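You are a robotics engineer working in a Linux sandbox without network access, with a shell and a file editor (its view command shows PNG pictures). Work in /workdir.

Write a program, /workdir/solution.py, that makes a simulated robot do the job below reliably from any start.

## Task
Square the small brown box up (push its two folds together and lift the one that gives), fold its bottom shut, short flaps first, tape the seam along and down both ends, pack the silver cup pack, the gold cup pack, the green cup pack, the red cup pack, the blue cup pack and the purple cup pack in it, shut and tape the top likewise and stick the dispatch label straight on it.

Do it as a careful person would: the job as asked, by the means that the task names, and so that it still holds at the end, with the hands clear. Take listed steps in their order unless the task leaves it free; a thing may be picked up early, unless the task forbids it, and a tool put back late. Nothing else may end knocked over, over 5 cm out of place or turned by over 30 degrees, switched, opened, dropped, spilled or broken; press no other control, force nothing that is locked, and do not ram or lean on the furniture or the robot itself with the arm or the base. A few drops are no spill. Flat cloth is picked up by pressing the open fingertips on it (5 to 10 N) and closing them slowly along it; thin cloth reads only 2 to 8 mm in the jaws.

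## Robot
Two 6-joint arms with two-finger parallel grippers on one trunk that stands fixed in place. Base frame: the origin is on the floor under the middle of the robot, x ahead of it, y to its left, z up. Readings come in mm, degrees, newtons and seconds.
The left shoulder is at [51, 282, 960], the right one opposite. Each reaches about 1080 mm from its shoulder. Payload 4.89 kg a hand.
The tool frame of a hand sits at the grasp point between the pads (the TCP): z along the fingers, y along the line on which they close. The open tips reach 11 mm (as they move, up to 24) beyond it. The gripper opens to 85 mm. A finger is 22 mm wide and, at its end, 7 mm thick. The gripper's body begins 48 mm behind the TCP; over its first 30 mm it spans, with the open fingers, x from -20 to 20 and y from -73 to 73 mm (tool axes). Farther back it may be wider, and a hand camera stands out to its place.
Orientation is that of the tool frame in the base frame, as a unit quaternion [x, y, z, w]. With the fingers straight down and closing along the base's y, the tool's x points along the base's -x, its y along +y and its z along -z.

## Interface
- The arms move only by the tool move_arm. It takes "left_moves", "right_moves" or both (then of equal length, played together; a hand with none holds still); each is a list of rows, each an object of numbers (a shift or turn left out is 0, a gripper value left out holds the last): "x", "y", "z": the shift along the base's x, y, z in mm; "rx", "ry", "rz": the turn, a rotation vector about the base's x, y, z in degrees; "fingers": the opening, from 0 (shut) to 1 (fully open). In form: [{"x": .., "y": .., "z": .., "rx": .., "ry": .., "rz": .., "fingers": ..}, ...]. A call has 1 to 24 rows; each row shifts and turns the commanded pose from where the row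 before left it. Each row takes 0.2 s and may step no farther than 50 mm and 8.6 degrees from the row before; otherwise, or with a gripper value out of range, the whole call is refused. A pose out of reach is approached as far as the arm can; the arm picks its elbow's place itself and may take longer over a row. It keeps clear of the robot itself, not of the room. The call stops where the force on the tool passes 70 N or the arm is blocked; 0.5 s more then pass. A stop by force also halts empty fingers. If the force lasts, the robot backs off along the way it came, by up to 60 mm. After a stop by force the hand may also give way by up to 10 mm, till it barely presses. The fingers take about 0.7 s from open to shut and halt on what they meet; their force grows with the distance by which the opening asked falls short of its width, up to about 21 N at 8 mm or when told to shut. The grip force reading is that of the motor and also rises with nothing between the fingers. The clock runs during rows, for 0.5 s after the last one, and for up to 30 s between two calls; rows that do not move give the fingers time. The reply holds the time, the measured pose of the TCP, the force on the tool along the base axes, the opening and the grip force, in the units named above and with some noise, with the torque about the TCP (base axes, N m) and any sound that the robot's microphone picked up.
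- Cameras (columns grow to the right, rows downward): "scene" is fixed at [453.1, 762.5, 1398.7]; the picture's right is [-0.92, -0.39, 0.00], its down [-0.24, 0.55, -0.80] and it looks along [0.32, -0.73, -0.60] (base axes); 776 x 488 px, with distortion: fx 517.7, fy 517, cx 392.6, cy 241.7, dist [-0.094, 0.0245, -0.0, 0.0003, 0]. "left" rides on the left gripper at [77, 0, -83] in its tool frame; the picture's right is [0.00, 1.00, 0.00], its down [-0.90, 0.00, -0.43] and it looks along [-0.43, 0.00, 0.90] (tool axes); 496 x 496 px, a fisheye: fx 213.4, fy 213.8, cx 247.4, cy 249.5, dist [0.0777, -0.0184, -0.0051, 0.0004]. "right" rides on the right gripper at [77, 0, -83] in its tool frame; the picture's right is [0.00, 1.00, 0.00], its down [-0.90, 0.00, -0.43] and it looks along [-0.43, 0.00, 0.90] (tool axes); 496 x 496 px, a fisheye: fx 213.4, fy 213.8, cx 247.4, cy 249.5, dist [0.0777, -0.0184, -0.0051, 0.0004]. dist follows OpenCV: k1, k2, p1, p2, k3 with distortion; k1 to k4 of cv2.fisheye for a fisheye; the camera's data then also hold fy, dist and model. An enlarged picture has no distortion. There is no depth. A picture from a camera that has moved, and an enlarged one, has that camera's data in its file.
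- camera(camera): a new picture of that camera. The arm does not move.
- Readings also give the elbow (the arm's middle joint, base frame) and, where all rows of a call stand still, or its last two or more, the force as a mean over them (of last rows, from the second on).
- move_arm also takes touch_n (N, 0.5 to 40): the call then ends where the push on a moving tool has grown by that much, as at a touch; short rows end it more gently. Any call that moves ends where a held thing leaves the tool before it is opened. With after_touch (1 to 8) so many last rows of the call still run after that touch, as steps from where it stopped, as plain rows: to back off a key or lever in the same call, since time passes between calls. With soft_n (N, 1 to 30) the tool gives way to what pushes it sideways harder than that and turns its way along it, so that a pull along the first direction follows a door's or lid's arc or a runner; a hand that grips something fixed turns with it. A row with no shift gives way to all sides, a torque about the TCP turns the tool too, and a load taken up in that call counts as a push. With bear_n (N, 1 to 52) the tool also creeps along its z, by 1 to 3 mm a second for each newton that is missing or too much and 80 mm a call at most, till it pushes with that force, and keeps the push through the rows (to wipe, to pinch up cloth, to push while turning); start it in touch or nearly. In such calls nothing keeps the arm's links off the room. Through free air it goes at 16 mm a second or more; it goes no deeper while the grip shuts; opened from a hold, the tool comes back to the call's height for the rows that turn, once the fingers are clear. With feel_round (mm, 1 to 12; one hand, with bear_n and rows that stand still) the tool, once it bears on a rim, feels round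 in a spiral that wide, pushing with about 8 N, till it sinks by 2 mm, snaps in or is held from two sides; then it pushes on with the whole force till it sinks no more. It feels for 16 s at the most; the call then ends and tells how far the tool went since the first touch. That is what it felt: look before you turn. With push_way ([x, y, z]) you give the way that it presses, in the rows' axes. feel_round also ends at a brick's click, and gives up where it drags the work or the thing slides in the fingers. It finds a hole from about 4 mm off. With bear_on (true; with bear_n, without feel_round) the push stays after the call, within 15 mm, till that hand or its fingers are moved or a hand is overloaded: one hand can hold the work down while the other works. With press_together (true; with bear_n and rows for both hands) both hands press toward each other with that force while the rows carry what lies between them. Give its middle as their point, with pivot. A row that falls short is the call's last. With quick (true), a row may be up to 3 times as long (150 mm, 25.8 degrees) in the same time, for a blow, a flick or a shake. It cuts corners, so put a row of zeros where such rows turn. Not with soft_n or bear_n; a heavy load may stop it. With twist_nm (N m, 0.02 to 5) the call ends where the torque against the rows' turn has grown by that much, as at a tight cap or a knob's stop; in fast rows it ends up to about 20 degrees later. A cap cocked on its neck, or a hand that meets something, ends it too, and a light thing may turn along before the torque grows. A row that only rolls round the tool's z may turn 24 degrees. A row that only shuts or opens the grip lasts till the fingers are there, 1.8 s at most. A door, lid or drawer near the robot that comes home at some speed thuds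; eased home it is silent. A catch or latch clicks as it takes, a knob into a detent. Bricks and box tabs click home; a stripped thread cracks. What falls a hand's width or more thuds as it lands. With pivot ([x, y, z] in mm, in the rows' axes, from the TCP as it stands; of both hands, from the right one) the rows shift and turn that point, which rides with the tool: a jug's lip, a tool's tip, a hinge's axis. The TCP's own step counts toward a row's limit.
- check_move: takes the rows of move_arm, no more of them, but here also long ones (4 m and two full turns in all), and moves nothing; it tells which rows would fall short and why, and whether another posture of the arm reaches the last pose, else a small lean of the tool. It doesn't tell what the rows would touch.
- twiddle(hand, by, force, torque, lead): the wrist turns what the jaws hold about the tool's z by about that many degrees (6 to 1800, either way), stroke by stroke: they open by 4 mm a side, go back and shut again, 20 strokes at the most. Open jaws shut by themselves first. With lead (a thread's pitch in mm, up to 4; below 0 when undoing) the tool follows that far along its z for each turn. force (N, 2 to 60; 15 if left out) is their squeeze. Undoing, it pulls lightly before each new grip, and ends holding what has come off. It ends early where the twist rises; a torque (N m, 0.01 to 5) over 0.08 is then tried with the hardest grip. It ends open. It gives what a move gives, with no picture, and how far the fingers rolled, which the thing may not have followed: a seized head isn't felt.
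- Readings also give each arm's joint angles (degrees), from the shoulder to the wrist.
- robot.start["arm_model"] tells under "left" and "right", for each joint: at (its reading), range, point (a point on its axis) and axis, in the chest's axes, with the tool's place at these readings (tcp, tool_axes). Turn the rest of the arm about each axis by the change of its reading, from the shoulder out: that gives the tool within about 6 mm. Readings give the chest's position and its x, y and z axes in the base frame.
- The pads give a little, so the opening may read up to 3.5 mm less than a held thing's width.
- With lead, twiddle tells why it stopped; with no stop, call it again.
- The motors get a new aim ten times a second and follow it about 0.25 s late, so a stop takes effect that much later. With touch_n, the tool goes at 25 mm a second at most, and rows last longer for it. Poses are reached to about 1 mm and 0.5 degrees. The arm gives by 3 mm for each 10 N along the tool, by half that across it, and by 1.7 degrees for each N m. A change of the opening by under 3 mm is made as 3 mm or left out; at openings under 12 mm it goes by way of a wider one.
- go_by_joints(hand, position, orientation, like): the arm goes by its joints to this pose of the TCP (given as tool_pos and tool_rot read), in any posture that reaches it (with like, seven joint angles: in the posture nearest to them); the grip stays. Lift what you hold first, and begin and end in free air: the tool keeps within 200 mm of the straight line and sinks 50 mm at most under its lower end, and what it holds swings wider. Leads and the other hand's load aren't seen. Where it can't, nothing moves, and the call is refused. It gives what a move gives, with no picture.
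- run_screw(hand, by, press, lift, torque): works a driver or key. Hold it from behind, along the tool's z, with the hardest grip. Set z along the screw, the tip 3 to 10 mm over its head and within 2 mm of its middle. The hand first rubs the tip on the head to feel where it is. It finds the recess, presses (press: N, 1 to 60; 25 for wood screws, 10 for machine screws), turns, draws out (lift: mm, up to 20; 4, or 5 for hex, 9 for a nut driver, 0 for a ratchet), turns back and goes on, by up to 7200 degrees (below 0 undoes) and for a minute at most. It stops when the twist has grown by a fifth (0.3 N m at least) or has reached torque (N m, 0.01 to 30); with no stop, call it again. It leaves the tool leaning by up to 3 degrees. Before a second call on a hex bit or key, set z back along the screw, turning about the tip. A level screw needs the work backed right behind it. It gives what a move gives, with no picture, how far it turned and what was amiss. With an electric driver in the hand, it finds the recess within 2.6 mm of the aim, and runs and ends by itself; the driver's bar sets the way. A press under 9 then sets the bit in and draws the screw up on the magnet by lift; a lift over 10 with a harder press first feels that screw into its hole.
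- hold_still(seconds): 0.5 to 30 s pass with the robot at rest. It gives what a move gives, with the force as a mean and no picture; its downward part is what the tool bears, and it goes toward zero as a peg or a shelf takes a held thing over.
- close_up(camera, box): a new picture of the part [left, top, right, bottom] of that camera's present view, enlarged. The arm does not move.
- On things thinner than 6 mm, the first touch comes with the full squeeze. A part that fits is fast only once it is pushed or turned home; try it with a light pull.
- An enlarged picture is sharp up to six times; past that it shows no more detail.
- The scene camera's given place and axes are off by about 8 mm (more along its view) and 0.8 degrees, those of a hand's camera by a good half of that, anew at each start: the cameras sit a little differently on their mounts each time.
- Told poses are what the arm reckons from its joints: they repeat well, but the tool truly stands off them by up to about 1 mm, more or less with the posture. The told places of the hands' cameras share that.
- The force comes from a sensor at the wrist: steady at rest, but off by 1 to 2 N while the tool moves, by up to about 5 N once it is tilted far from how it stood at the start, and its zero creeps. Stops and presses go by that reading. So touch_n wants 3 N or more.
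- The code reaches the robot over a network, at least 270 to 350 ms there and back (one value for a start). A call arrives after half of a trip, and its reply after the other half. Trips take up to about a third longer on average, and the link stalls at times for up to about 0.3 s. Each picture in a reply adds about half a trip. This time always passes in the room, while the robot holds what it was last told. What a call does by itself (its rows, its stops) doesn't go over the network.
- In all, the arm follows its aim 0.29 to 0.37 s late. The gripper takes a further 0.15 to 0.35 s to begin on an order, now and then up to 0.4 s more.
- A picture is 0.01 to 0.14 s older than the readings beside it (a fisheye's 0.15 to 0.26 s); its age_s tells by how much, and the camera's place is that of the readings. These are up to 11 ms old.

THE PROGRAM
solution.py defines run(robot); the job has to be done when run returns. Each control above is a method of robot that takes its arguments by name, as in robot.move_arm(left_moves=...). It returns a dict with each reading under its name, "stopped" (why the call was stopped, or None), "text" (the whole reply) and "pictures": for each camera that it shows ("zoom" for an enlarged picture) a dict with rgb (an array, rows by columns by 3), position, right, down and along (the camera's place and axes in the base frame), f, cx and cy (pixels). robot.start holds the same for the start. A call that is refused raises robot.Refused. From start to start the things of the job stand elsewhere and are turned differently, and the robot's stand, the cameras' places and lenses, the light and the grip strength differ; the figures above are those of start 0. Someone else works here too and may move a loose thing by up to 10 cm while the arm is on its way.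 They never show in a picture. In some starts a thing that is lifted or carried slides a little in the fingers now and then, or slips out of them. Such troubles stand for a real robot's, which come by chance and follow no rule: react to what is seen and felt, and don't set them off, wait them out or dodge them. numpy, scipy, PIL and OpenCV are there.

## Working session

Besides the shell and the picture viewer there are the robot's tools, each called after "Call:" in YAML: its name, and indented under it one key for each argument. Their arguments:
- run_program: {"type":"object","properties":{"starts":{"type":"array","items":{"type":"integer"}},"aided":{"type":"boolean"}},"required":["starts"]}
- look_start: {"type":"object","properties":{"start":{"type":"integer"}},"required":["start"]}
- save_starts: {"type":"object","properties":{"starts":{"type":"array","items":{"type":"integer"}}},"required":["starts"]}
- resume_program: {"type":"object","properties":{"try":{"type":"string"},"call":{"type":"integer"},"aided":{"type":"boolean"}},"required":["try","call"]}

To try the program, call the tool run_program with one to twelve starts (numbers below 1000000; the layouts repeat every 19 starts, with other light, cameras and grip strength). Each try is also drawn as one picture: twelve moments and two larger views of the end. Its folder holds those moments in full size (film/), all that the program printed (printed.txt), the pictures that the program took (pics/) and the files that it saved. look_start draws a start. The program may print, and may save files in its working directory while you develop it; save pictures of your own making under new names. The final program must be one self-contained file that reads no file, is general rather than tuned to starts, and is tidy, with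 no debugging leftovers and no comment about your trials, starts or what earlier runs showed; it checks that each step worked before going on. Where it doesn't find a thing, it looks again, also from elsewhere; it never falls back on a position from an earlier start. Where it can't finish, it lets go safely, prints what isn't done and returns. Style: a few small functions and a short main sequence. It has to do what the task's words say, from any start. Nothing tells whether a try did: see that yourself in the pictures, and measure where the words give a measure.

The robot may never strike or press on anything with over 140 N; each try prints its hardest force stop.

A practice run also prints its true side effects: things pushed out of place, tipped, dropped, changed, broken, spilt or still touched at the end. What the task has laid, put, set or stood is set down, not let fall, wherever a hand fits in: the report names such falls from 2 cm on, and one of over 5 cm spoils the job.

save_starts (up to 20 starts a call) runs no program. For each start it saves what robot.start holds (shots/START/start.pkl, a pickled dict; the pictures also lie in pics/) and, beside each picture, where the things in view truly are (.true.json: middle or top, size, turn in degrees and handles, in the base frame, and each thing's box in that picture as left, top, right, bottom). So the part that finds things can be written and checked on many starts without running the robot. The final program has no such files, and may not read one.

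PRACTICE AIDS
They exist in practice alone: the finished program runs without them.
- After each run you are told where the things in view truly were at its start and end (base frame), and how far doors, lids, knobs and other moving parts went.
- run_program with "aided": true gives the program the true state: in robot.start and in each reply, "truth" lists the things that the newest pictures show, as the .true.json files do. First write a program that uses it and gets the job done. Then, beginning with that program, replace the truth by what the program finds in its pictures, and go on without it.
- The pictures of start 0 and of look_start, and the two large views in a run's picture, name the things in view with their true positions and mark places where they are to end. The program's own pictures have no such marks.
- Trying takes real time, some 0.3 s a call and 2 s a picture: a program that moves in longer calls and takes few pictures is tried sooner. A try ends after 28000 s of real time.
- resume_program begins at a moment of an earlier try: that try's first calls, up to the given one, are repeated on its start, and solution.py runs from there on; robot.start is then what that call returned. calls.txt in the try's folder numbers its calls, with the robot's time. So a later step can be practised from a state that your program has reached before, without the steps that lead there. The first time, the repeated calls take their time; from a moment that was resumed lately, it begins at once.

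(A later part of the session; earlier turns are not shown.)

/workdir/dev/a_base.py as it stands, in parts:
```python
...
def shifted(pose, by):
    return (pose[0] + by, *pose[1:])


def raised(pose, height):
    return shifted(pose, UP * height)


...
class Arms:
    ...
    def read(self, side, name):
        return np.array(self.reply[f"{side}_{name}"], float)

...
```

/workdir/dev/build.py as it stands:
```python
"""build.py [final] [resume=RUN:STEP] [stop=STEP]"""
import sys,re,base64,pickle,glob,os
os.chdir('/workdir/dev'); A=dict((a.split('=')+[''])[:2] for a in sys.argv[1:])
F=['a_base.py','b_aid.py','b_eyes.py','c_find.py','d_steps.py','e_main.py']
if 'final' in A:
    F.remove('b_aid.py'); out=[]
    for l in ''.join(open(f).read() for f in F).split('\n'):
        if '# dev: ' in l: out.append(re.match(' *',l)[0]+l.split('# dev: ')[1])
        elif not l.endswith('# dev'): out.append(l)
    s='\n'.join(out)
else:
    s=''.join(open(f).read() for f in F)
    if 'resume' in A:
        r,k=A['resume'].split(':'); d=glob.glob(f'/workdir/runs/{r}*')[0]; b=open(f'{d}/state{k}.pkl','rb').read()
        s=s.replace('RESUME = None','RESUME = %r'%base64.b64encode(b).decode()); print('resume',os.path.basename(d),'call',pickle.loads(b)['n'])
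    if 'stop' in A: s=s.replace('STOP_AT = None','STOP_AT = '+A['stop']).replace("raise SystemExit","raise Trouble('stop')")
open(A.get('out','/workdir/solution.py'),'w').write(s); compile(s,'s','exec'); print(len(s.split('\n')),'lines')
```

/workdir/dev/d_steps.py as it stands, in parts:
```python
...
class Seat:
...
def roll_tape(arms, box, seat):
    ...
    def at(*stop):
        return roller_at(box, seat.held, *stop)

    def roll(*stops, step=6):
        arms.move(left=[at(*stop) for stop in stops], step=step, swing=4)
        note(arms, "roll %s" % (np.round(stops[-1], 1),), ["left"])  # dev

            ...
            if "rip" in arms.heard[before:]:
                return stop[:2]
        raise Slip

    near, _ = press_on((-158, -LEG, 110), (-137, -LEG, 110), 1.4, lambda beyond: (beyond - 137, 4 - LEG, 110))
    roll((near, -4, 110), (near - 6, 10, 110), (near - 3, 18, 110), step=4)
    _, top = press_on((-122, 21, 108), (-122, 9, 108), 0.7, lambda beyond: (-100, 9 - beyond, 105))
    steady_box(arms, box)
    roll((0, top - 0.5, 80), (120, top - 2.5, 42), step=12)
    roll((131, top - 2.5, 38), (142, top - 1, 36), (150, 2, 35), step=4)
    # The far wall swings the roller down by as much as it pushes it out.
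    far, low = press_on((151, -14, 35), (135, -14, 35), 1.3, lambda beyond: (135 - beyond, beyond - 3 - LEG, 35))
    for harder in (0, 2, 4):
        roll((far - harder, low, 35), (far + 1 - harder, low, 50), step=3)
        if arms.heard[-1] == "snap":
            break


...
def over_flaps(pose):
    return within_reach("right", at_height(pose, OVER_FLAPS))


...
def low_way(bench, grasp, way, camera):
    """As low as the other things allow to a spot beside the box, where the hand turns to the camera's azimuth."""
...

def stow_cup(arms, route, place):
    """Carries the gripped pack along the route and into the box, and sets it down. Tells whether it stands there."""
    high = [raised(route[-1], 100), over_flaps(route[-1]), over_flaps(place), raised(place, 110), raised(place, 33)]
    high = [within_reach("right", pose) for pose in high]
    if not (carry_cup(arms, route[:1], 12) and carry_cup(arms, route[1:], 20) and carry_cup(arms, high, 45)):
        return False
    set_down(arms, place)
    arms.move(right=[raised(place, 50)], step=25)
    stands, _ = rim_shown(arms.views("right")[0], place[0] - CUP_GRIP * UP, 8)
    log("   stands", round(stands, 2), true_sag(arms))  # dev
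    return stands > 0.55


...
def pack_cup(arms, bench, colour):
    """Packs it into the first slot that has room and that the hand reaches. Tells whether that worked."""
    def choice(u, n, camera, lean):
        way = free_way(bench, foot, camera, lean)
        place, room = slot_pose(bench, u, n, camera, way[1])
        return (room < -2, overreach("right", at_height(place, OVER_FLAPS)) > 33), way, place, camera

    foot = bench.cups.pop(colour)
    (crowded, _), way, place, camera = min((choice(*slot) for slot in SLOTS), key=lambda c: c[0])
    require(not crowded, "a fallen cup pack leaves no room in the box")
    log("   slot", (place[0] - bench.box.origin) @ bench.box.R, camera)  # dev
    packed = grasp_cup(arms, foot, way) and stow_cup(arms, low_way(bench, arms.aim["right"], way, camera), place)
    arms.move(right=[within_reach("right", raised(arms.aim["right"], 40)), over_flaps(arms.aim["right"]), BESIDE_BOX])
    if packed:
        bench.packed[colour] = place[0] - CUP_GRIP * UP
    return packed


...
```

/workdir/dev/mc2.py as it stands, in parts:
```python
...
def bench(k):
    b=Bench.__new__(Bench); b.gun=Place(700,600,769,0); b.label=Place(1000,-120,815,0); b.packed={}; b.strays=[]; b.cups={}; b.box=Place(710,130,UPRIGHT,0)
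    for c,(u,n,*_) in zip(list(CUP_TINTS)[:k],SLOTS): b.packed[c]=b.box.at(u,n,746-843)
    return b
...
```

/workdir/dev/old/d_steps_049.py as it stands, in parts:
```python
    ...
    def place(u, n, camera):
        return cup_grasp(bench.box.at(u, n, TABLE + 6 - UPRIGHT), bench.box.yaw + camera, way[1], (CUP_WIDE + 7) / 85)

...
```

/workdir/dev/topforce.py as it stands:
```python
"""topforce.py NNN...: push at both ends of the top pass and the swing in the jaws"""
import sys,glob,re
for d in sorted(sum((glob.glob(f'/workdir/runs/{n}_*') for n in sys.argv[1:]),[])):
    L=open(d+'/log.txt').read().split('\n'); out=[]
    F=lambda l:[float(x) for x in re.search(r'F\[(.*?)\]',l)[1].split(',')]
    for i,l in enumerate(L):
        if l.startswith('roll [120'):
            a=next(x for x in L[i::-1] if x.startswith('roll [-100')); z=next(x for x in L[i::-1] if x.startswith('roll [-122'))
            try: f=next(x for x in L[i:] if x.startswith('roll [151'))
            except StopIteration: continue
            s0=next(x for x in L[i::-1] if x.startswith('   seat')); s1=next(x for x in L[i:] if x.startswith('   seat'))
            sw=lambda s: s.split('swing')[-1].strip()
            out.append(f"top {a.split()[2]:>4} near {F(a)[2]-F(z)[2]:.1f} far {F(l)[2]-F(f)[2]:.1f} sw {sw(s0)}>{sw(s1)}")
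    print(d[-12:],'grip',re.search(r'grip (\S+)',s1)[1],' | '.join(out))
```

```bash
cd /workdir/dev; cp d_steps.py old/d_steps_082.py; python3 - <<'E'
s=open('d_steps.py').read()
def sub(a,b):
    global s
    assert s.count(a)==1,a
    s=s.replace(a,b)
sub("""    roll((0, top - 0.5, 80), (120, top - 2.5, 42), step=12)
    roll((131, top - 2.5, 38), (142, top - 1, 36), (150, 2, 35), step=4)""",
"""    roll((0, top - 1, 80), (120, top - 5, 42), step=12)
    roll((131, top - 5, 38), (142, top - 2.5, 36), (150, 2, 35), step=4)""")
sub('''def stow_cup(arms, route, place):
    """Carries the gripped pack along the route and into the box, and sets it down. Tells whether it stands there."""
    high = [raised(route[-1], 100), over_flaps(route[-1]), over_flaps(place), raised(place, 110), raised(place, 33)]
''','''def stow_cup(arms, box, route, place):
    """Carries the gripped pack along the route and into the box, and sets it down. Tells whether it stands there.

    It goes in well away from the near end, where it might otherwise fall off the table."""
    entry = shifted(place, box.u * max(0, (box.at(-25) - place[0]) @ box.u))
    high = [raised(route[-1], 100), over_flaps(route[-1]), over_flaps(entry), raised(place, 110), raised(place, 33)]
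''')
sub("stow_cup(arms, low_way(","stow_cup(arms, bench.box, low_way(")
open('d_steps.py','w').write(s)
E
python3 build.py; grep -n "stow_cup" *.py | cut -c1-160; (time OMP_NUM_THREADS=1 ./py dry.py 0 2 8 14) 2>&1 | tail -30 | cut -c1-200
```

```text
1663 lines
d_steps.py:636:def stow_cup(arms, box, route, place):
d_steps.py:675:    packed = grasp_cup(arms, foot, way) and stow_cup(arms, bench.box, low_way(bench, arms.aim["right"], way, camera), place)
layout 0 t=777 gun(710, 603, -31) (325,10) (60,185,20)7.5 (235,15) (60,155,100)3.2 (125,15) (60,245,20)5.5 (325,10) (30,185,20)7.1 (235,15) (60,155,20)8.5 (95,15) (60,245,20)5.5
layout 2 t=769 gun(668, 660, -10) (295,10) (60,185,100)2.2 (265,15) (30,155,20)7.7 (215,15) (60,185,100)2.2 (325,10) (-30,185,20)5.4 (265,15) (60,155,20)8.5 (95,15) (60,245,20)5.5
layout 8 t=772 gun(662, 527, -8) (325,10) (30,185,20)7.1 (265,15) (60,155,100)3.2 (145,15) (30,245,20)5.3 (325,10) (60,185,20)7.5 (265,15) (60,155,20)8.5 (95,15) (60,245,20)5.5
   [square the box up] 30 l p[715 351 766] q[ -20   44   95  120   49 -117] step2 s5=0.76 e95..96 r p[715 121 913] q[ 27  49  56 112  77 -63] step1 s5=0.97 e54..56 clear -17 Lcam/gun
   [square the box up] 31 r p[715 -81 885] q[ 17  39  75 114  90 -73] step5 s5=0.99 e46..75 clear -17 Lcam/gun
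   [square the box up] 32 l p[715 371 866] q[ -22   35   92  107   50 -119] step5 s5=0.76 e92..94 r p[715 -96 955] q[ 16  35  72 107  90 -74] step3 s5=1.00 e72..74 clear -7 Lcam/gun
layout 14 t=769 gun(730, 617, -12) (325,10) (0,185,20)6.4 (215,15) (60,185,20)7.5 (185,15) (60,245,20)5.5 (325,10) (-30,185,20)5.4 (265,15) (60,155,20)8.5 (95,15) (60,245,20)5.5

real	0m29.674s
user	0m57.353s
sys	0m0.129s
```

Call:
run_program:
  starts: [212,213,214,215,216,217,218,219,220,221,222,223]
  aided: true

```text
start 212: the program ran to its end; ended at 1111 s after 507 calls; force stops 0; side effects: none; picture: runs/084_start212/film.png
truly, at the start (base frame, mm): small brown box middle [765.0, 290.0, 742.0], turned -90.0 degrees; silver cup pack middle [612.0, -75.0, 774.0], turned -142.0 degrees; small brown box inside top [720.0, 290.0, 833.0], turned -90.0 degrees; gold cup pack middle [745.0, -95.0, 774.0], turned -90.0 degrees; green cup pack middle [824.0, -76.0, 774.0], turned 84.0 degrees; red cup pack middle [670.0, -216.0, 774.0], turned -145.0 degrees; blue cup pack middle [913.0, -230.0, 774.0], turned -174.0 degrees; purple cup pack middle [777.0, -171.0, 774.0], turned -98.0 degrees; dispatch label middle [940.0, -130.0, 815.0], turned -90.0 degrees; small brown box front bottom flap middle [669.0, 290.0, 742.0], turned to 0.0 degrees (shut 90.0, open 0.0); small brown box left bottom flap middle [673.0, 330.0, 749.0], turned to 0.0 degrees (shut 90.0, open 0.0); small brown box back bottom flap middle [669.0, 110.0, 752.0], turned to 0.0 degrees (shut 90.0, open 0.0); small brown box left wall middle [765.0, 330.0, 749.0], turned to 2.0 degrees (shut 90.0, open 0.0); small brown box back wall middle [765.0, 110.0, 752.0], turned to 178.0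 degrees (shut 90.0, open 0.0)
truly, at the end (base frame, mm): small brown box middle [651.0, 220.0, 792.0], turned 37.0 degrees; dispatch label middle [679.0, 173.0, 845.0], turned -54.0 degrees; small brown box left top flap middle [637.0, 95.0, 839.0], turned to 90.0 degrees (shut 90.0, open 0.0); small brown box front top flap middle [679.0, 184.0, 843.0], turned to 90.2 degrees (shut 90.0, open 0.0); small brown box left wall middle [600.0, 68.0, 792.0], turned to 90.0 degrees (shut 90.0, open 0.0); small brown box back top flap middle [734.0, 109.0, 843.0], turned to 90.2 degrees (shut 90.0, open 0.0); small brown box right top flap middle [775.0, 198.0, 836.0], turned to 93.6 degrees (shut 90.0, open 0.0); small brown box back wall middle [761.0, 73.0, 792.0], turned to 90.0 degrees (shut 90.0, open 0.0); small brown box right wall middle [812.0, 225.0, 792.0], turned to 90.0 degrees (shut 90.0, open 0.0); red tape gun middle [787.0, 542.0, 769.0], turned -10.0 degrees
truly, parts that move: small brown box front bottom flap turns from 90 (shut) to 0 (open) degrees: 0 at the start, 0 to 90.4 on the way, 90 at the end; small brown box left bottom flap turns from 90 (shut) to 0 (open) degrees: 0 at the start, -0.1 to 156.3 on the way, 90 at the end; small brown box back bottom flap turns from 90 (shut) to 0 (open) degrees: 0 at the start, 0 to 90.4 on the way, 90 at the end; small brown box left wall turns from 90 (shut) to 0 (open) degrees: 2 at the start, 2 to 135 on the way, 90 at the end; small brown box back wall turns from 90 (shut) to 0 (open) degrees: 178 at the start, 45 to 178 on the way, 90 at the end; small brown box left top flap turns from 90 (shut) to 0 (open) degrees: 0 at the start, 0 to 104.2 on the way, 90 at the end; small brown box back top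 flap turns from 90 (shut) to 0 (open) degrees: 0 at the start, 0 to 90.3 on the way, 90.2 at the end; small brown box front top flap turns from 90 (shut) to 0 (open) degrees: 0 at the start, 0 to 90.5 on the way, 90.2 at the end

start 213: the program ran to its end; ended at 1060 s after 511 calls; force stops 0; side effects: none; picture: runs/084_start213/film.png
truly, at the start (base frame, mm): small brown box middle [763.0, 316.0, 742.0], turned -95.0 degrees; silver cup pack middle [676.0, -17.0, 774.0], turned 63.0 degrees; small brown box inside top [718.0, 320.0, 833.0], turned -95.0 degrees; gold cup pack middle [778.0, -77.0, 774.0], turned 128.0 degrees; green cup pack middle [902.0, -61.0, 774.0], turned 72.0 degrees; red cup pack middle [680.0, -104.0, 774.0], turned -158.0 degrees; blue cup pack middle [709.0, -189.0, 774.0], turned 58.0 degrees; purple cup pack middle [873.0, -148.0, 774.0], turned -121.0 degrees; dispatch label middle [1044.0, -36.0, 815.0], turned -115.0 degrees; small brown box back bottom flap middle [650.0, 145.0, 752.0], turned to 0.0 degrees (shut 90.0, open 0.0); small brown box right bottom flap middle [651.0, 105.0, 745.0], turned to -0.0 degrees (shut 90.0, open 0.0); small brown box front bottom flap middle [667.0, 325.0, 742.0], turned to 0.0 degrees (shut 90.0, open 0.0); small brown box left bottom flap middle [674.0, 364.0, 749.0], turned to 0.0 degrees (shut 90.0, open 0.0); small brown box back wall middle [746.0, 137.0, 752.0], turned to 178.0 degrees (shut 90.0, open 0.0); small brown box left wall middle [766.0, 356.0, 749.0], turned to 2.0 degrees (shut 90.0, open 0.0)
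truly, at the end (base frame, mm): small brown box middle [653.0, 223.0, 792.0], turned 37.0 degrees; dispatch label middle [680.0, 179.0, 845.0], turned -54.0 degrees; small brown box left top flap middle [639.0, 98.0, 839.0], turned to 89.9 degrees (shut 90.0, open 0.0); small brown box front top flap middle [680.0, 187.0, 843.0], turned to 90.2 degrees (shut 90.0, open 0.0); small brown box left wall middle [602.0, 71.0, 792.0], turned to 90.0 degrees (shut 90.0, open 0.0); small brown box back top flap middle [735.0, 113.0, 843.0], turned to 90.2 degrees (shut 90.0, open 0.0); small brown box right top flap middle [777.0, 201.0, 837.0], turned to 92.1 degrees (shut 90.0, open 0.0); small brown box back wall middle [763.0, 76.0, 792.0], turned to 90.0 degrees (shut 90.0, open 0.0); small brown box right wall middle [814.0, 228.0, 792.0], turned to 90.0 degrees (shut 90.0, open 0.0)
truly, parts that move: small brown box back bottom flap turns from 90 (shut) to 0 (open) degrees: 0 at the start, 0 to 90.4 on the way, 90 at the end; small brown box right bottom flap turns from 90 (shut) to 0 (open) degrees: -0 at the start, -0.1 to 155.8 on the way, 89.7 at the end; small brown box front bottom flap turns from 90 (shut) to 0 (open) degrees: 0 at the start, 0 to 90.4 on the way, 90 at the end; small brown box left bottom flap turns from 90 (shut) to 0 (open) degrees: 0 at the start, -0.1 to 153.1 on the way, 90 at the end; small brown box back wall turns from 90 (shut) to 0 (open) degrees: 178 at the start, 45 to 178 on the way, 90 at the end; small brown box left wall turns from 90 (shut) to 0 (open) degrees: 2 at the start, 2 to 135 on the way, 90 at the end; small brown box left top flap turns from 90 (shut) to 0 (open) degrees: 0 at the start, 0 to 104.2 on the way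, 89.9 at the end; small brown box back top flap turns from 90 (shut) to 0 (open) degrees: 0 at the start, 0 to 90.3 on the way, 90.2 at the end

start 214: the program ran to its end; ended at 1089 s after 510 calls; force stops 0; side effects: none; picture: runs/084_start214/film.png
truly, at the start (base frame, mm): silver cup pack middle [703.0, -103.0, 774.0], turned -166.0 degrees; small brown box inside top [707.0, 251.0, 833.0], turned -90.0 degrees; gold cup pack middle [838.0, -208.0, 774.0], turned 6.0 degrees; green cup pack middle [844.0, -101.0, 774.0], turned -126.0 degrees; red cup pack middle [675.0, -177.0, 774.0], turned -2.0 degrees; blue cup pack middle [740.0, -262.0, 774.0], turned -75.0 degrees; purple cup pack middle [838.0, -293.0, 774.0], turned -32.0 degrees; dispatch label middle [1008.0, -129.0, 815.0], turned -85.0 degrees; small brown box left wall middle [751.0, 291.0, 749.0], turned to 2.0 degrees (shut 90.0, open 0.0); small brown box left bottom flap middle [659.0, 290.0, 749.0], turned to 0.0 degrees (shut 90.0, open 0.0); small brown box front bottom flap middle [655.0, 250.0, 742.0], turned to 0.0 degrees (shut 90.0, open 0.0); small brown box left top flap middle [844.0, 292.0, 749.0], turned to 0.0 degrees (shut 90.0, open 0.0); small brown box front top flap middle [848.0, 252.0, 742.0], turned to 0.0 degrees (shut 90.0, open 0.0); red tape gun middle [763.0, 537.0, 769.0], turned -17.0 degrees; small brown box back wall middle [753.0, 71.0, 752.0], turned to 178.0 degrees (shut 90.0, open 0.0); small brown box back bottom flap middle [657.0, 70.0, 752.0], turned to 0.0 degrees (shut 90.0, open 0.0)
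truly, at the end (base frame, mm): small brown box middle [650.0, 220.0, 792.0], turned 36.0 degrees; dispatch label middle [681.0, 176.0, 845.0], turned -54.0 degrees; small brown box left top flap middle [636.0, 96.0, 839.0], turned to 90.0 degrees (shut 90.0, open 0.0); small brown box front top flap middle [678.0, 184.0, 843.0], turned to 90.2 degrees (shut 90.0, open 0.0); small brown box left wall middle [599.0, 69.0, 792.0], turned to 89.6 degrees (shut 90.0, open 0.0); small brown box back top flap middle [733.0, 110.0, 843.0], turned to 90.2 degrees (shut 90.0, open 0.0); small brown box right top flap middle [775.0, 198.0, 837.0], turned to 93.0 degrees (shut 90.0, open 0.0); small brown box back wall middle [760.0, 73.0, 792.0], turned to 90.4 degrees (shut 90.0, open 0.0); red tape gun middle [761.0, 538.0, 769.0], turned -16.0 degrees
truly, parts that move: small brown box left wall turns from 90 (shut) to 0 (open) degrees: 2 at the start, 2 to 135 on the way, 89.6 at the end; small brown box left bottom flap turns from 90 (shut) to 0 (open) degrees: 0 at the start, -1.2 to 155.4 on the way, 90 at the end; small brown box front bottom flap turns from 90 (shut) to 0 (open) degrees: 0 at the start, 0 to 90.4 on the way, 90.1 at the end; small brown box left top flap turns from 90 (shut) to 0 (open) degrees: 0 at the start, 0 to 104.4 on the way, 90 at the end; small brown box front top flap turns from 90 (shut) to 0 (open) degrees: 0 at the start, 0 to 90.5 on the way, 90.2 at the end; small brown box back wall turns from 90 (shut) to 0 (open) degrees: 178 at the start, 45 to 178 on the way, 90.4 at the end; small brown box back bottom flap turns from 90 (shut) to 0 (open) degrees: 0 at the start, 0 to 90.5 on the way, 90 at the end; small brown box right bottom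 flap turns from 90 (shut) to 0 (open) degrees: -0 at the start, -0 to 156 on the way, 89.8 at the end

start 215: the program ran to its end; ended at 1186 s after 552 calls; force stops 0; side effects: none; picture: runs/084_start215/film.png
truly, at the start (base frame, mm): silver cup pack middle [679.0, -92.0, 774.0], turned -90.0 degrees; small brown box inside top [720.0, 290.0, 833.0], turned -90.0 degrees; gold cup pack middle [745.0, -95.0, 774.0], turned -90.0 degrees; green cup pack middle [854.0, -76.0, 774.0], turned -6.0 degrees; red cup pack middle [607.0, -210.0, 774.0], turned 135.0 degrees; blue cup pack middle [738.0, -208.0, 774.0], turned 12.0 degrees; purple cup pack middle [872.0, -250.0, 774.0], turned -6.0 degrees; dispatch label middle [940.0, -130.0, 815.0], turned -90.0 degrees; small brown box left bottom flap middle [673.0, 330.0, 749.0], turned to 0.0 degrees (shut 90.0, open 0.0); small brown box front bottom flap middle [669.0, 290.0, 742.0], turned to 0.0 degrees (shut 90.0, open 0.0); small brown box left wall middle [765.0, 330.0, 749.0], turned to 2.0 degrees (shut 90.0, open 0.0); small brown box left top flap middle [857.0, 330.0, 749.0], turned to 0.0 degrees (shut 90.0, open 0.0); small brown box back bottom flap middle [669.0, 110.0, 752.0], turned to 0.0 degrees (shut 90.0, open 0.0); small brown box front top flap middle [861.0, 290.0, 742.0], turned to 0.0 degrees (shut 90.0, open 0.0); red tape gun middle [789.0, 542.0, 769.0], turned -10.0 degrees; small brown box right bottom flap middle [673.0, 70.0, 745.0], turned to -0.0 degrees (shut 90.0, open 0.0)
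truly, at the end (base frame, mm): small brown box middle [652.0, 220.0, 792.0], turned 38.0 degrees; dispatch label middle [679.0, 173.0, 845.0], turned -52.0 degrees; small brown box left top flap middle [640.0, 94.0, 839.0], turned to 90.0 degrees (shut 90.0, open 0.0); small brown box front top flap middle [680.0, 184.0, 843.0], turned to 90.2 degrees (shut 90.0, open 0.0); small brown box left wall middle [603.0, 66.0, 792.0], turned to 90.7 degrees (shut 90.0, open 0.0); small brown box back top flap middle [735.0, 110.0, 843.0], turned to 90.2 degrees (shut 90.0, open 0.0); small brown box right top flap middle [776.0, 200.0, 836.0], turned to 94.3 degrees (shut 90.0, open 0.0); small brown box back wall middle [763.0, 73.0, 792.0], turned to 89.3 degrees (shut 90.0, open 0.0); red tape gun middle [787.0, 540.0, 769.0], turned -9.0 degrees
truly, parts that move: small brown box left bottom flap turns from 90 (shut) to 0 (open) degrees: 0 at the start, -0.2 to 155.3 on the way, 90 at the end; small brown box front bottom flap turns from 90 (shut) to 0 (open) degrees: 0 at the start, 0 to 90.4 on the way, 90 at the end; small brown box left wall turns from 90 (shut) to 0 (open) degrees: 2 at the start, 2 to 135 on the way, 90.7 at the end; small brown box left top flap turns from 90 (shut) to 0 (open) degrees: 0 at the start, 0 to 104.2 on the way, 90 at the end; small brown box back bottom flap turns from 90 (shut) to 0 (open) degrees: 0 at the start, 0 to 90.4 on the way, 90 at the end; small brown box front top flap turns from 90 (shut) to 0 (open) degrees: 0 at the start, -0.1 to 90.4 on the way, 90.2 at the end; small brown box right bottom flap turns from 90 (shut) to 0 (open) degrees: -0 at the start, -0.5 to 155.5 on the way, 89.7 at the end; small brown box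 back wall turns from 90 (shut) to 0 (open) degrees: 178 at the start, 45 to 178 on the way, 89.3 at the end

start 216: the program ran to its end; ended at 1190 s after 541 calls; force stops 0; side effects: none; picture: runs/084_start216/film.png
truly, at the start (base frame, mm): small brown box middle [765.0, 290.0, 742.0], turned -90.0 degrees; silver cup pack middle [660.0, -95.0, 774.0], turned -99.0 degrees; small brown box inside top [720.0, 290.0, 833.0], turned -90.0 degrees; gold cup pack middle [747.0, -85.0, 774.0], turned 149.0 degrees; green cup pack middle [865.0, -61.0, 774.0], turned -81.0 degrees; red cup pack middle [624.0, -207.0, 774.0], turned 36.0 degrees; blue cup pack middle [744.0, -206.0, 774.0], turned -19.0 degrees; purple cup pack middle [825.0, -215.0, 774.0], turned -81.0 degrees; dispatch label middle [940.0, -130.0, 815.0], turned -90.0 degrees; small brown box left bottom flap middle [673.0, 330.0, 749.0], turned to 0.0 degrees (shut 90.0, open 0.0); small brown box front bottom flap middle [669.0, 290.0, 742.0], turned to 0.0 degrees (shut 90.0, open 0.0); small brown box left wall middle [765.0, 330.0, 749.0], turned to 2.0 degrees (shut 90.0, open 0.0); small brown box back bottom flap middle [669.0, 110.0, 752.0], turned to 0.0 degrees (shut 90.0, open 0.0); small brown box right bottom flap middle [673.0, 70.0, 745.0], turned to -0.0 degrees (shut 90.0, open 0.0); small brown box back wall middle [765.0, 110.0, 752.0], turned to 178.0 degrees (shut 90.0, open 0.0); small brown box left top flap middle [857.0, 330.0, 749.0], turned to 0.0 degrees (shut 90.0, open 0.0)
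truly, at the end (base frame, mm): small brown box middle [652.0, 221.0, 792.0], turned 36.0 degrees; dispatch label middle [677.0, 173.0, 845.0], turned -54.0 degrees; small brown box left top flap middle [636.0, 96.0, 839.0], turned to 89.9 degrees (shut 90.0, open 0.0); small brown box front top flap middle [679.0, 184.0, 843.0], turned to 90.2 degrees (shut 90.0, open 0.0); small brown box left wall middle [599.0, 69.0, 792.0], turned to 89.8 degrees (shut 90.0, open 0.0); small brown box back top flap middle [733.0, 110.0, 843.0], turned to 90.2 degrees (shut 90.0, open 0.0); small brown box right top flap middle [776.0, 197.0, 837.0], turned to 92.8 degrees (shut 90.0, open 0.0); small brown box back wall middle [760.0, 73.0, 792.0], turned to 90.2 degrees (shut 90.0, open 0.0); small brown box right wall middle [813.0, 224.0, 792.0], turned to 89.8 degrees (shut 90.0, open 0.0); small brown box front bottom flap middle [679.0, 184.0, 742.0], turned to 90.0 degrees (shut 90.0, open 0.0)
truly, parts that move: small brown box left bottom flap turns from 90 (shut) to 0 (open) degrees: 0 at the start, -0.7 to 155.3 on the way, 90 at the end; small brown box front bottom flap turns from 90 (shut) to 0 (open) degrees: 0 at the start, 0 to 90.4 on the way, 90 at the end; small brown box left wall turns from 90 (shut) to 0 (open) degrees: 2 at the start, 2 to 135 on the way, 89.8 at the end; small brown box back bottom flap turns from 90 (shut) to 0 (open) degrees: 0 at the start, 0 to 90.4 on the way, 90 at the end; small brown box right bottom flap turns from 90 (shut) to 0 (open) degrees: -0 at the start, -0.7 to 155.3 on the way, 89.7 at the end; small brown box back wall turns from 90 (shut) to 0 (open) degrees: 178 at the start, 45 to 178 on the way, 90.2 at the end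; small brown box left top flap turns from 90 (shut) to 0 (open) degrees: 0 at the start, 0 to 104.2 on the way, 89.9 at the end; small brown box back top flap turns from 90 (shut) to 0 (open) degrees: 0 at the start, -0.3 to 90.3 on the way, 90.2 at the end

start 217: the program ran to its end; ended at 1117 s after 532 calls; force stops 0; side effects: none; picture: runs/084_start217/film.png
truly, at the start (base frame, mm): silver cup pack middle [717.0, -67.0, 774.0], turned 119.0 degrees; small brown box inside top [757.0, 293.0, 833.0], turned -105.0 degrees; gold cup pack middle [763.0, -253.0, 774.0], turned -83.0 degrees; green cup pack middle [822.0, -76.0, 774.0], turned -58.0 degrees; red cup pack middle [641.0, -173.0, 774.0], turned 134.0 degrees; blue cup pack middle [780.0, -174.0, 774.0], turned -89.0 degrees; purple cup pack middle [883.0, -223.0, 774.0], turned -179.0 degrees; dispatch label middle [992.0, -115.0, 815.0], turned -65.0 degrees; small brown box front bottom flap middle [708.0, 307.0, 742.0], turned to 0.0 degrees (shut 90.0, open 0.0); small brown box left bottom flap middle [722.0, 345.0, 749.0], turned to 0.0 degrees (shut 90.0, open 0.0); small brown box back bottom flap middle [660.0, 134.0, 752.0], turned to 0.0 degrees (shut 90.0, open 0.0); small brown box left wall middle [811.0, 320.0, 749.0], turned to 2.0 degrees (shut 90.0, open 0.0); small brown box right bottom flap middle [653.0, 94.0, 745.0], turned to -0.0 degrees (shut 90.0, open 0.0); small brown box back wall middle [752.0, 108.0, 752.0], turned to 178.0 degrees (shut 90.0, open 0.0); small brown box right wall middle [742.0, 69.0, 745.0], turned to 2.0 degrees (shut 90.0, open 0.0); red tape gun middle [757.0, 530.0, 769.0], turned -8.0 degrees
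truly, at the end (base frame, mm): small brown box middle [653.0, 219.0, 792.0], turned 37.0 degrees; dispatch label middle [681.0, 175.0, 845.0], turned -53.0 degrees; small brown box left top flap middle [639.0, 92.0, 839.0], turned to 89.9 degrees (shut 90.0, open 0.0); small brown box front top flap middle [681.0, 183.0, 843.0], turned to 90.2 degrees (shut 90.0, open 0.0); small brown box left wall middle [602.0, 65.0, 792.0], turned to 91.2 degrees (shut 90.0, open 0.0); small brown box back top flap middle [733.0, 107.0, 843.0], turned to 90.2 degrees (shut 90.0, open 0.0); small brown box right top flap middle [775.0, 198.0, 836.0], turned to 93.9 degrees (shut 90.0, open 0.0); small brown box back wall middle [761.0, 70.0, 792.0], turned to 88.8 degrees (shut 90.0, open 0.0); red tape gun middle [761.0, 529.0, 769.0], turned -8.0 degrees
truly, parts that move: small brown box front bottom flap turns from 90 (shut) to 0 (open) degrees: 0 at the start, 0 to 90.4 on the way, 90 at the end; small brown box left bottom flap turns from 90 (shut) to 0 (open) degrees: 0 at the start, -0.7 to 155.6 on the way, 90 at the end; small brown box back bottom flap turns from 90 (shut) to 0 (open) degrees: 0 at the start, 0 to 90.4 on the way, 90 at the end; small brown box left wall turns from 90 (shut) to 0 (open) degrees: 2 at the start, 2 to 135 on the way, 91.2 at the end; small brown box right bottom flap turns from 90 (shut) to 0 (open) degrees: -0 at the start, -0.7 to 152.6 on the way, 89.7 at the end; small brown box back wall turns from 90 (shut) to 0 (open) degrees: 178 at the start, 45 to 178 on the way, 88.8 at the end; small brown box right wall turns from 90 (shut) to 0 (open) degrees: 2 at the start, 2 to 135 on the way, 91.2 at the end; small brown box back top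 flap turns from 90 (shut) to 0 (open) degrees: 0 at the start, 0 to 90.3 on the way, 90.2 at the end

start 218: the program ran to its end; ended at 1111 s after 505 calls; force stops 0; side effects: none; picture: runs/084_start218/film.png
truly, at the start (base frame, mm): small brown box middle [771.0, 325.0, 742.0], turned -97.0 degrees; silver cup pack middle [704.0, -60.0, 774.0], turned -145.0 degrees; small brown box inside top [727.0, 330.0, 833.0], turned -97.0 degrees; gold cup pack middle [789.0, -72.0, 774.0], turned -81.0 degrees; green cup pack middle [907.0, -69.0, 774.0], turned -82.0 degrees; red cup pack middle [712.0, -161.0, 774.0], turned -114.0 degrees; blue cup pack middle [815.0, -154.0, 774.0], turned 159.0 degrees; purple cup pack middle [895.0, -155.0, 774.0], turned 9.0 degrees; dispatch label middle [1019.0, -60.0, 815.0], turned -81.0 degrees; small brown box back bottom flap middle [654.0, 158.0, 752.0], turned to 0.0 degrees (shut 90.0, open 0.0); small brown box front bottom flap middle [675.0, 336.0, 742.0], turned to 0.0 degrees (shut 90.0, open 0.0); small brown box left bottom flap middle [684.0, 376.0, 749.0], turned to 0.0 degrees (shut 90.0, open 0.0); small brown box back wall middle [750.0, 147.0, 752.0], turned to 178.0 degrees (shut 90.0, open 0.0); small brown box right bottom flap middle [653.0, 118.0, 745.0], turned to -0.0 degrees (shut 90.0, open 0.0); small brown box left wall middle [776.0, 365.0, 749.0], turned to 2.0 degrees (shut 90.0, open 0.0); small brown box back top flap middle [846.0, 135.0, 752.0], turned to 0.0 degrees (shut 90.0, open 0.0)
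truly, at the end (base frame, mm): small brown box middle [654.0, 223.0, 792.0], turned 37.0 degrees; dispatch label middle [680.0, 177.0, 845.0], turned -54.0 degrees; small brown box left top flap middle [640.0, 96.0, 839.0], turned to 90.0 degrees (shut 90.0, open 0.0); small brown box front top flap middle [681.0, 187.0, 843.0], turned to 90.2 degrees (shut 90.0, open 0.0); small brown box left wall middle [603.0, 69.0, 792.0], turned to 91.1 degrees (shut 90.0, open 0.0); small brown box back top flap middle [734.0, 111.0, 843.0], turned to 90.2 degrees (shut 90.0, open 0.0); small brown box right top flap middle [776.0, 202.0, 836.0], turned to 94.3 degrees (shut 90.0, open 0.0); small brown box back wall middle [762.0, 74.0, 792.0], turned to 88.9 degrees (shut 90.0, open 0.0)
truly, parts that move: small brown box back bottom flap turns from 90 (shut) to 0 (open) degrees: 0 at the start, 0 to 90.4 on the way, 90 at the end; small brown box front bottom flap turns from 90 (shut) to 0 (open) degrees: 0 at the start, 0 to 90.4 on the way, 90 at the end; small brown box left bottom flap turns from 90 (shut) to 0 (open) degrees: 0 at the start, -0.5 to 154.3 on the way, 90 at the end; small brown box back wall turns from 90 (shut) to 0 (open) degrees: 178 at the start, 45 to 178 on the way, 88.9 at the end; small brown box right bottom flap turns from 90 (shut) to 0 (open) degrees: -0 at the start, -0.9 to 156.2 on the way, 89.8 at the end; small brown box left wall turns from 90 (shut) to 0 (open) degrees: 2 at the start, 2 to 135 on the way, 91.1 at the end; small brown box back top flap turns from 90 (shut) to 0 (open) degrees: 0 at the start, 0 to 90.3 on the way, 90.2 at the end; small brown box left top flap turns from 90 (shut) to 0 (open) degrees: 0 at the start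, 0 to 104.7 on the way, 90 at the end

start 219: the program ran to its end; ended at 1080 s after 506 calls; force stops 0; side effects: none; picture: runs/084_start219/film.png
truly, at the start (base frame, mm): silver cup pack middle [671.0, -139.0, 774.0], turned -7.0 degrees; small brown box inside top [768.0, 256.0, 833.0], turned -106.0 degrees; gold cup pack middle [897.0, -177.0, 774.0], turned -128.0 degrees; green cup pack middle [674.0, -264.0, 774.0], turned -154.0 degrees; red cup pack middle [906.0, -275.0, 774.0], turned -102.0 degrees; blue cup pack middle [803.0, -262.0, 774.0], turned -86.0 degrees; purple cup pack middle [769.0, -183.0, 774.0], turned 3.0 degrees; dispatch label middle [1019.0, -190.0, 815.0], turned -77.0 degrees; small brown box back bottom flap middle [668.0, 98.0, 752.0], turned to 0.0 degrees (shut 90.0, open 0.0); small brown box front bottom flap middle [718.0, 270.0, 742.0], turned to 0.0 degrees (shut 90.0, open 0.0); small brown box right bottom flap middle [661.0, 58.0, 745.0], turned to -0.0 degrees (shut 90.0, open 0.0); small brown box left bottom flap middle [733.0, 308.0, 749.0], turned to 0.0 degrees (shut 90.0, open 0.0); small brown box back wall middle [761.0, 71.0, 752.0], turned to 178.0 degrees (shut 90.0, open 0.0); small brown box left wall middle [822.0, 282.0, 749.0], turned to 2.0 degrees (shut 90.0, open 0.0)
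truly, at the end (base frame, mm): small brown box middle [656.0, 225.0, 792.0], turned 37.0 degrees; dispatch label middle [682.0, 178.0, 845.0], turned -53.0 degrees; small brown box left top flap middle [642.0, 96.0, 839.0], turned to 89.9 degrees (shut 90.0, open 0.0); small brown box front top flap middle [684.0, 188.0, 843.0], turned to 90.2 degrees (shut 90.0, open 0.0); small brown box left wall middle [604.0, 70.0, 792.0], turned to 91.9 degrees (shut 90.0, open 0.0); small brown box back top flap middle [735.0, 111.0, 843.0], turned to 90.2 degrees (shut 90.0, open 0.0); small brown box right top flap middle [777.0, 203.0, 835.0], turned to 95.2 degrees (shut 90.0, open 0.0); small brown box back wall middle [762.0, 75.0, 792.0], turned to 88.1 degrees (shut 90.0, open 0.0); small brown box right wall middle [814.0, 229.0, 792.0], turned to 91.9 degrees (shut 90.0, open 0.0); red tape gun middle [824.0, 519.0, 769.0], turned -5.0 degrees
truly, parts that move: small brown box back bottom flap turns from 90 (shut) to 0 (open) degrees: 0 at the start, 0 to 90.4 on the way, 90 at the end; small brown box front bottom flap turns from 90 (shut) to 0 (open) degrees: 0 at the start, -0.1 to 90.4 on the way, 90 at the end; small brown box right bottom flap turns from 90 (shut) to 0 (open) degrees: -0 at the start, -0.3 to 154.4 on the way, 89.7 at the end; small brown box left bottom flap turns from 90 (shut) to 0 (open) degrees: 0 at the start, -3.6 to 158.2 on the way, 90 at the end; small brown box back wall turns from 90 (shut) to 0 (open) degrees: 178 at the start, 45 to 178 on the way, 88.1 at the end; small brown box left wall turns from 90 (shut) to 0 (open) degrees: 2 at the start, 2 to 135 on the way, 91.9 at the end; small brown box back top flap turns from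 90 (shut) to 0 (open) degrees: 0 at the start, -0.6 to 90.3 on the way, 90.2 at the end; small brown box front top flap turns from 90 (shut) to 0 (open) degrees: 0 at the start, -0.3 to 90.4 on the way, 90.2 at the end

start 220: the program ran to its end; ended at 1167 s after 533 calls; force stops 0; side effects: none; picture: runs/084_start220/film.png
truly, at the start (base frame, mm): small brown box middle [728.0, 224.0, 742.0], turned -85.0 degrees; silver cup pack middle [700.0, -181.0, 774.0], turned -50.0 degrees; small brown box inside top [684.0, 220.0, 833.0], turned -85.0 degrees; gold cup pack middle [794.0, -181.0, 774.0], turned -104.0 degrees; green cup pack middle [787.0, -273.0, 774.0], turned -151.0 degrees; red cup pack middle [695.0, -271.0, 774.0], turned 6.0 degrees; blue cup pack middle [876.0, -214.0, 774.0], turned -175.0 degrees; purple cup pack middle [886.0, -288.0, 774.0], turned -176.0 degrees; dispatch label middle [1004.0, -177.0, 815.0], turned -69.0 degrees; small brown box left bottom flap middle [632.0, 256.0, 749.0], turned to 0.0 degrees (shut 90.0, open 0.0); small brown box front bottom flap middle [632.0, 216.0, 742.0], turned to 0.0 degrees (shut 90.0, open 0.0); small brown box back bottom flap middle [648.0, 37.0, 752.0], turned to 0.0 degrees (shut 90.0, open 0.0); small brown box left wall middle [724.0, 264.0, 749.0], turned to 2.0 degrees (shut 90.0, open 0.0); small brown box right bottom flap middle [656.0, -3.0, 745.0], turned to -0.0 degrees (shut 90.0, open 0.0); small brown box back wall middle [744.0, 45.0, 752.0], turned to 178.0 degrees (shut 90.0, open 0.0); small brown box left top flap middle [816.0, 273.0, 749.0], turned to 0.0 degrees (shut 90.0, open 0.0)
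truly, at the end (base frame, mm): small brown box middle [655.0, 222.0, 792.0], turned 37.0 degrees; dispatch label middle [683.0, 176.0, 845.0], turned -54.0 degrees; small brown box left top flap middle [641.0, 95.0, 839.0], turned to 89.9 degrees (shut 90.0, open 0.0); small brown box front top flap middle [683.0, 186.0, 843.0], turned to 90.2 degrees (shut 90.0, open 0.0); small brown box left wall middle [604.0, 69.0, 792.0], turned to 91.2 degrees (shut 90.0, open 0.0); small brown box back top flap middle [735.0, 110.0, 843.0], turned to 90.2 degrees (shut 90.0, open 0.0); small brown box right top flap middle [777.0, 201.0, 836.0], turned to 94.2 degrees (shut 90.0, open 0.0); small brown box back wall middle [762.0, 73.0, 792.0], turned to 88.8 degrees (shut 90.0, open 0.0); red tape gun middle [853.0, 520.0, 769.0], turned -27.0 degrees
truly, parts that move: small brown box left bottom flap turns from 90 (shut) to 0 (open) degrees: 0 at the start, -2.8 to 155.1 on the way, 90 at the end; small brown box front bottom flap turns from 90 (shut) to 0 (open) degrees: 0 at the start, -0.6 to 90.4 on the way, 90 at the end; small brown box back bottom flap turns from 90 (shut) to 0 (open) degrees: 0 at the start, 0 to 90.4 on the way, 90 at the end; small brown box left wall turns from 90 (shut) to 0 (open) degrees: 2 at the start, 2 to 135 on the way, 91.2 at the end; small brown box right bottom flap turns from 90 (shut) to 0 (open) degrees: -0 at the start, -0 to 154 on the way, 89.7 at the end; small brown box back wall turns from 90 (shut) to 0 (open) degrees: 178 at the start, 45 to 178 on the way, 88.8 at the end; small brown box left top flap turns from 90 (shut) to 0 (open) degrees: 0 at the start, 0 to 104.2 on the way, 89.9 at the end; small brown box back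 top flap turns from 90 (shut) to 0 (open) degrees: 0 at the start, -0.3 to 90.3 on the way, 90.2 at the end

start 221: the program ran to its end; ended at 1076 s after 501 calls; force stops 0; side effects: none; picture: runs/084_start221/film.png
truly, at the start (base frame, mm): small brown box middle [762.0, 245.0, 742.0], turned -68.0 degrees; silver cup pack middle [670.0, -156.0, 774.0], turned -97.0 degrees; small brown box inside top [720.0, 229.0, 833.0], turned -68.0 degrees; gold cup pack middle [761.0, -145.0, 774.0], turned -101.0 degrees; green cup pack middle [864.0, -121.0, 774.0], turned 147.0 degrees; red cup pack middle [691.0, -241.0, 774.0], turned 31.0 degrees; blue cup pack middle [778.0, -228.0, 774.0], turned -166.0 degrees; purple cup pack middle [888.0, -278.0, 774.0], turned -91.0 degrees; dispatch label middle [1037.0, -180.0, 815.0], turned -62.0 degrees; small brown box front bottom flap middle [672.0, 210.0, 742.0], turned to 0.0 degrees (shut 90.0, open 0.0); small brown box left bottom flap middle [661.0, 249.0, 749.0], turned to 0.0 degrees (shut 90.0, open 0.0); small brown box left wall middle [747.0, 283.0, 749.0], turned to 2.0 degrees (shut 90.0, open 0.0); small brown box back bottom flap middle [738.0, 43.0, 752.0], turned to 0.0 degrees (shut 90.0, open 0.0); small brown box back wall middle [828.0, 78.0, 752.0], turned to 178.0 degrees (shut 90.0, open 0.0); small brown box left top flap middle [833.0, 317.0, 749.0], turned to 0.0 degrees (shut 90.0, open 0.0); small brown box front top flap middle [851.0, 281.0, 742.0], turned to 0.0 degrees (shut 90.0, open 0.0)
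truly, at the end (base frame, mm): small brown box middle [651.0, 222.0, 792.0], turned 36.0 degrees; dispatch label middle [677.0, 175.0, 845.0], turned -53.0 degrees; small brown box left top flap middle [637.0, 98.0, 839.0], turned to 90.0 degrees (shut 90.0, open 0.0); small brown box front top flap middle [678.0, 185.0, 843.0], turned to 90.2 degrees (shut 90.0, open 0.0); small brown box left wall middle [601.0, 70.0, 792.0], turned to 89.1 degrees (shut 90.0, open 0.0); small brown box back top flap middle [735.0, 112.0, 843.0], turned to 90.2 degrees (shut 90.0, open 0.0); small brown box right top flap middle [776.0, 199.0, 837.0], turned to 92.9 degrees (shut 90.0, open 0.0); small brown box back wall middle [762.0, 75.0, 792.0], turned to 90.9 degrees (shut 90.0, open 0.0)
truly, parts that move: small brown box front bottom flap turns from 90 (shut) to 0 (open) degrees: 0 at the start, 0 to 90.4 on the way, 90 at the end; small brown box left bottom flap turns from 90 (shut) to 0 (open) degrees: 0 at the start, -1 to 153.9 on the way, 90 at the end; small brown box left wall turns from 90 (shut) to 0 (open) degrees: 2 at the start, 2 to 135 on the way, 89.1 at the end; small brown box back bottom flap turns from 90 (shut) to 0 (open) degrees: 0 at the start, 0 to 90.4 on the way, 90 at the end; small brown box back wall turns from 90 (shut) to 0 (open) degrees: 178 at the start, 45 to 178 on the way, 90.9 at the end; small brown box left top flap turns from 90 (shut) to 0 (open) degrees: 0 at the start, 0 to 104.2 on the way, 90 at the end; small brown box front top flap turns from 90 (shut) to 0 (open) degrees: 0 at the start, -0.1 to 90.5 on the way, 90.2 at the end; small brown box back top flap turns from 90 (shut) to 0 (open) degrees: 0 at the start, -0.1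 to 90.3 on the way, 90.2 at the end

start 222: the program ran to its end; ended at 1073 s after 510 calls; force stops 0; side effects: none; picture: runs/084_start222/film.png
truly, at the start (base frame, mm): small brown box middle [811.0, 254.0, 742.0], turned -101.0 degrees; silver cup pack middle [647.0, -120.0, 774.0], turned -156.0 degrees; small brown box inside top [767.0, 263.0, 833.0], turned -101.0 degrees; gold cup pack middle [787.0, -117.0, 774.0], turned 142.0 degrees; green cup pack middle [882.0, -278.0, 774.0], turned -168.0 degrees; red cup pack middle [679.0, -233.0, 774.0], turned -51.0 degrees; blue cup pack middle [773.0, -232.0, 774.0], turned -74.0 degrees; purple cup pack middle [945.0, -40.0, 774.0], turned 83.0 degrees; dispatch label middle [993.0, -183.0, 815.0], turned -79.0 degrees; small brown box back bottom flap middle [683.0, 95.0, 752.0], turned to 0.0 degrees (shut 90.0, open 0.0); small brown box right bottom flap middle [679.0, 55.0, 745.0], turned to -0.0 degrees (shut 90.0, open 0.0); small brown box front bottom flap middle [716.0, 272.0, 742.0], turned to 0.0 degrees (shut 90.0, open 0.0); small brown box left bottom flap middle [727.0, 311.0, 749.0], turned to 0.0 degrees (shut 90.0, open 0.0); small brown box back wall middle [777.0, 78.0, 752.0], turned to 178.0 degrees (shut 90.0, open 0.0); small brown box right wall middle [770.0, 38.0, 745.0], turned to 2.0 degrees (shut 90.0, open 0.0); small brown box left wall middle [818.0, 294.0, 749.0], turned to 2.0 degrees (shut 90.0, open 0.0)
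truly, at the end (base frame, mm): small brown box middle [653.0, 222.0, 792.0], turned 37.0 degrees; dispatch label middle [680.0, 175.0, 845.0], turned -54.0 degrees; small brown box left top flap middle [638.0, 96.0, 839.0], turned to 90.0 degrees (shut 90.0, open 0.0); small brown box front top flap middle [680.0, 185.0, 843.0], turned to 90.2 degrees (shut 90.0, open 0.0); small brown box left wall middle [602.0, 69.0, 792.0], turned to 90.4 degrees (shut 90.0, open 0.0); small brown box back top flap middle [734.0, 110.0, 843.0], turned to 90.2 degrees (shut 90.0, open 0.0); small brown box right top flap middle [776.0, 200.0, 835.0], turned to 95.5 degrees (shut 90.0, open 0.0); small brown box back wall middle [762.0, 74.0, 792.0], turned to 89.6 degrees (shut 90.0, open 0.0); small brown box right wall middle [813.0, 227.0, 792.0], turned to 90.4 degrees (shut 90.0, open 0.0); small brown box front bottom flap middle [680.0, 185.0, 742.0], turned to 90.0 degrees (shut 90.0, open 0.0); red tape gun middle [853.0, 528.0, 769.0], turned -23.0 degrees
truly, parts that move: small brown box back bottom flap turns from 90 (shut) to 0 (open) degrees: 0 at the start, 0 to 90.5 on the way, 90 at the end; small brown box right bottom flap turns from 90 (shut) to 0 (open) degrees: -0 at the start, -0.3 to 154 on the way, 89.7 at the end; small brown box front bottom flap turns from 90 (shut) to 0 (open) degrees: 0 at the start, 0 to 90.4 on the way, 90 at the end; small brown box left bottom flap turns from 90 (shut) to 0 (open) degrees: 0 at the start, -1.8 to 156.6 on the way, 90 at the end; small brown box back wall turns from 90 (shut) to 0 (open) degrees: 178 at the start, 45 to 178 on the way, 89.6 at the end; small brown box right wall turns from 90 (shut) to 0 (open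) degrees: 2 at the start, 2 to 135 on the way, 90.4 at the end; small brown box left wall turns from 90 (shut) to 0 (open) degrees: 2 at the start, 2 to 135 on the way, 90.4 at the end; small brown box back top flap turns from 90 (shut) to 0 (open) degrees: 0 at the start, -0.2 to 90.3 on the way, 90.2 at the end

start 223: the program ran to its end; ended at 1117 s after 540 calls; force stops 0; side effects: none; picture: runs/084_start223/film.png
truly, at the start (base frame, mm): small brown box middle [761.0, 327.0, 742.0], turned -94.0 degrees; silver cup pack middle [669.0, -92.0, 774.0], turned -117.0 degrees; small brown box inside top [716.0, 331.0, 833.0], turned -94.0 degrees; gold cup pack middle [780.0, -52.0, 774.0], turned -3.0 degrees; green cup pack middle [853.0, -52.0, 774.0], turned 92.0 degrees; red cup pack middle [633.0, -219.0, 774.0], turned -159.0 degrees; blue cup pack middle [715.0, -174.0, 774.0], turned -1.0 degrees; purple cup pack middle [892.0, -247.0, 774.0], turned 12.0 degrees; dispatch label middle [961.0, -125.0, 815.0], turned -66.0 degrees; small brown box back bottom flap middle [651.0, 155.0, 752.0], turned to 0.0 degrees (shut 90.0, open 0.0); small brown box front bottom flap middle [665.0, 334.0, 742.0], turned to 0.0 degrees (shut 90.0, open 0.0); small brown box back wall middle [747.0, 148.0, 752.0], turned to 178.0 degrees (shut 90.0, open 0.0); small brown box left bottom flap middle [672.0, 374.0, 749.0], turned to 0.0 degrees (shut 90.0, open 0.0); small brown box left wall middle [764.0, 367.0, 749.0], turned to 2.0 degrees (shut 90.0, open 0.0); small brown box back top flap middle [843.0, 141.0, 752.0], turned to 0.0 degrees (shut 90.0, open 0.0); small brown box front top flap middle [857.0, 320.0, 742.0],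 turned to 0.0 degrees (shut 90.0, open 0.0)
truly, at the end (base frame, mm): small brown box middle [658.0, 224.0, 792.0], turned 37.0 degrees; dispatch label middle [687.0, 180.0, 845.0], turned -52.0 degrees; small brown box left top flap middle [644.0, 96.0, 839.0], turned to 89.9 degrees (shut 90.0, open 0.0); small brown box front top flap middle [686.0, 188.0, 843.0], turned to 90.2 degrees (shut 90.0, open 0.0); small brown box left wall middle [606.0, 69.0, 792.0], turned to 91.9 degrees (shut 90.0, open 0.0); small brown box back top flap middle [737.0, 111.0, 843.0], turned to 90.2 degrees (shut 90.0, open 0.0); small brown box right top flap middle [779.0, 203.0, 837.0], turned to 93.0 degrees (shut 90.0, open 0.0); small brown box back wall middle [764.0, 74.0, 792.0], turned to 88.1 degrees (shut 90.0, open 0.0); small brown box right wall middle [816.0, 229.0, 792.0], turned to 91.9 degrees (shut 90.0, open 0.0); small brown box front bottom flap middle [686.0, 188.0, 742.0], turned to 90.0 degrees (shut 90.0, open 0.0)
truly, parts that move: small brown box back bottom flap turns from 90 (shut) to 0 (open) degrees: 0 at the start, 0 to 90.3 on the way, 90 at the end; small brown box front bottom flap turns from 90 (shut) to 0 (open) degrees: 0 at the start, 0 to 90.4 on the way, 90 at the end; small brown box back wall turns from 90 (shut) to 0 (open) degrees: 178 at the start, 45 to 178 on the way, 88.1 at the end; small brown box left bottom flap turns from 90 (shut) to 0 (open) degrees: 0 at the start, -0.9 to 156.5 on the way, 90 at the end; small brown box left wall turns from 90 (shut) to 0 (open) degrees: 2 at the start, 2 to 135 on the way, 91.9 at the end; small brown box back top flap turns from 90 (shut) to 0 (open) degrees: 0 at the start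, 0 to 90.3 on the way, 90.2 at the end; small brown box front top flap turns from 90 (shut) to 0 (open) degrees: 0 at the start, -0.4 to 90.3 on the way, 90.2 at the end; small brown box left top flap turns from 90 (shut) to 0 (open) degrees: 0 at the start, 0 to 104.2 on the way, 89.9 at the end
```

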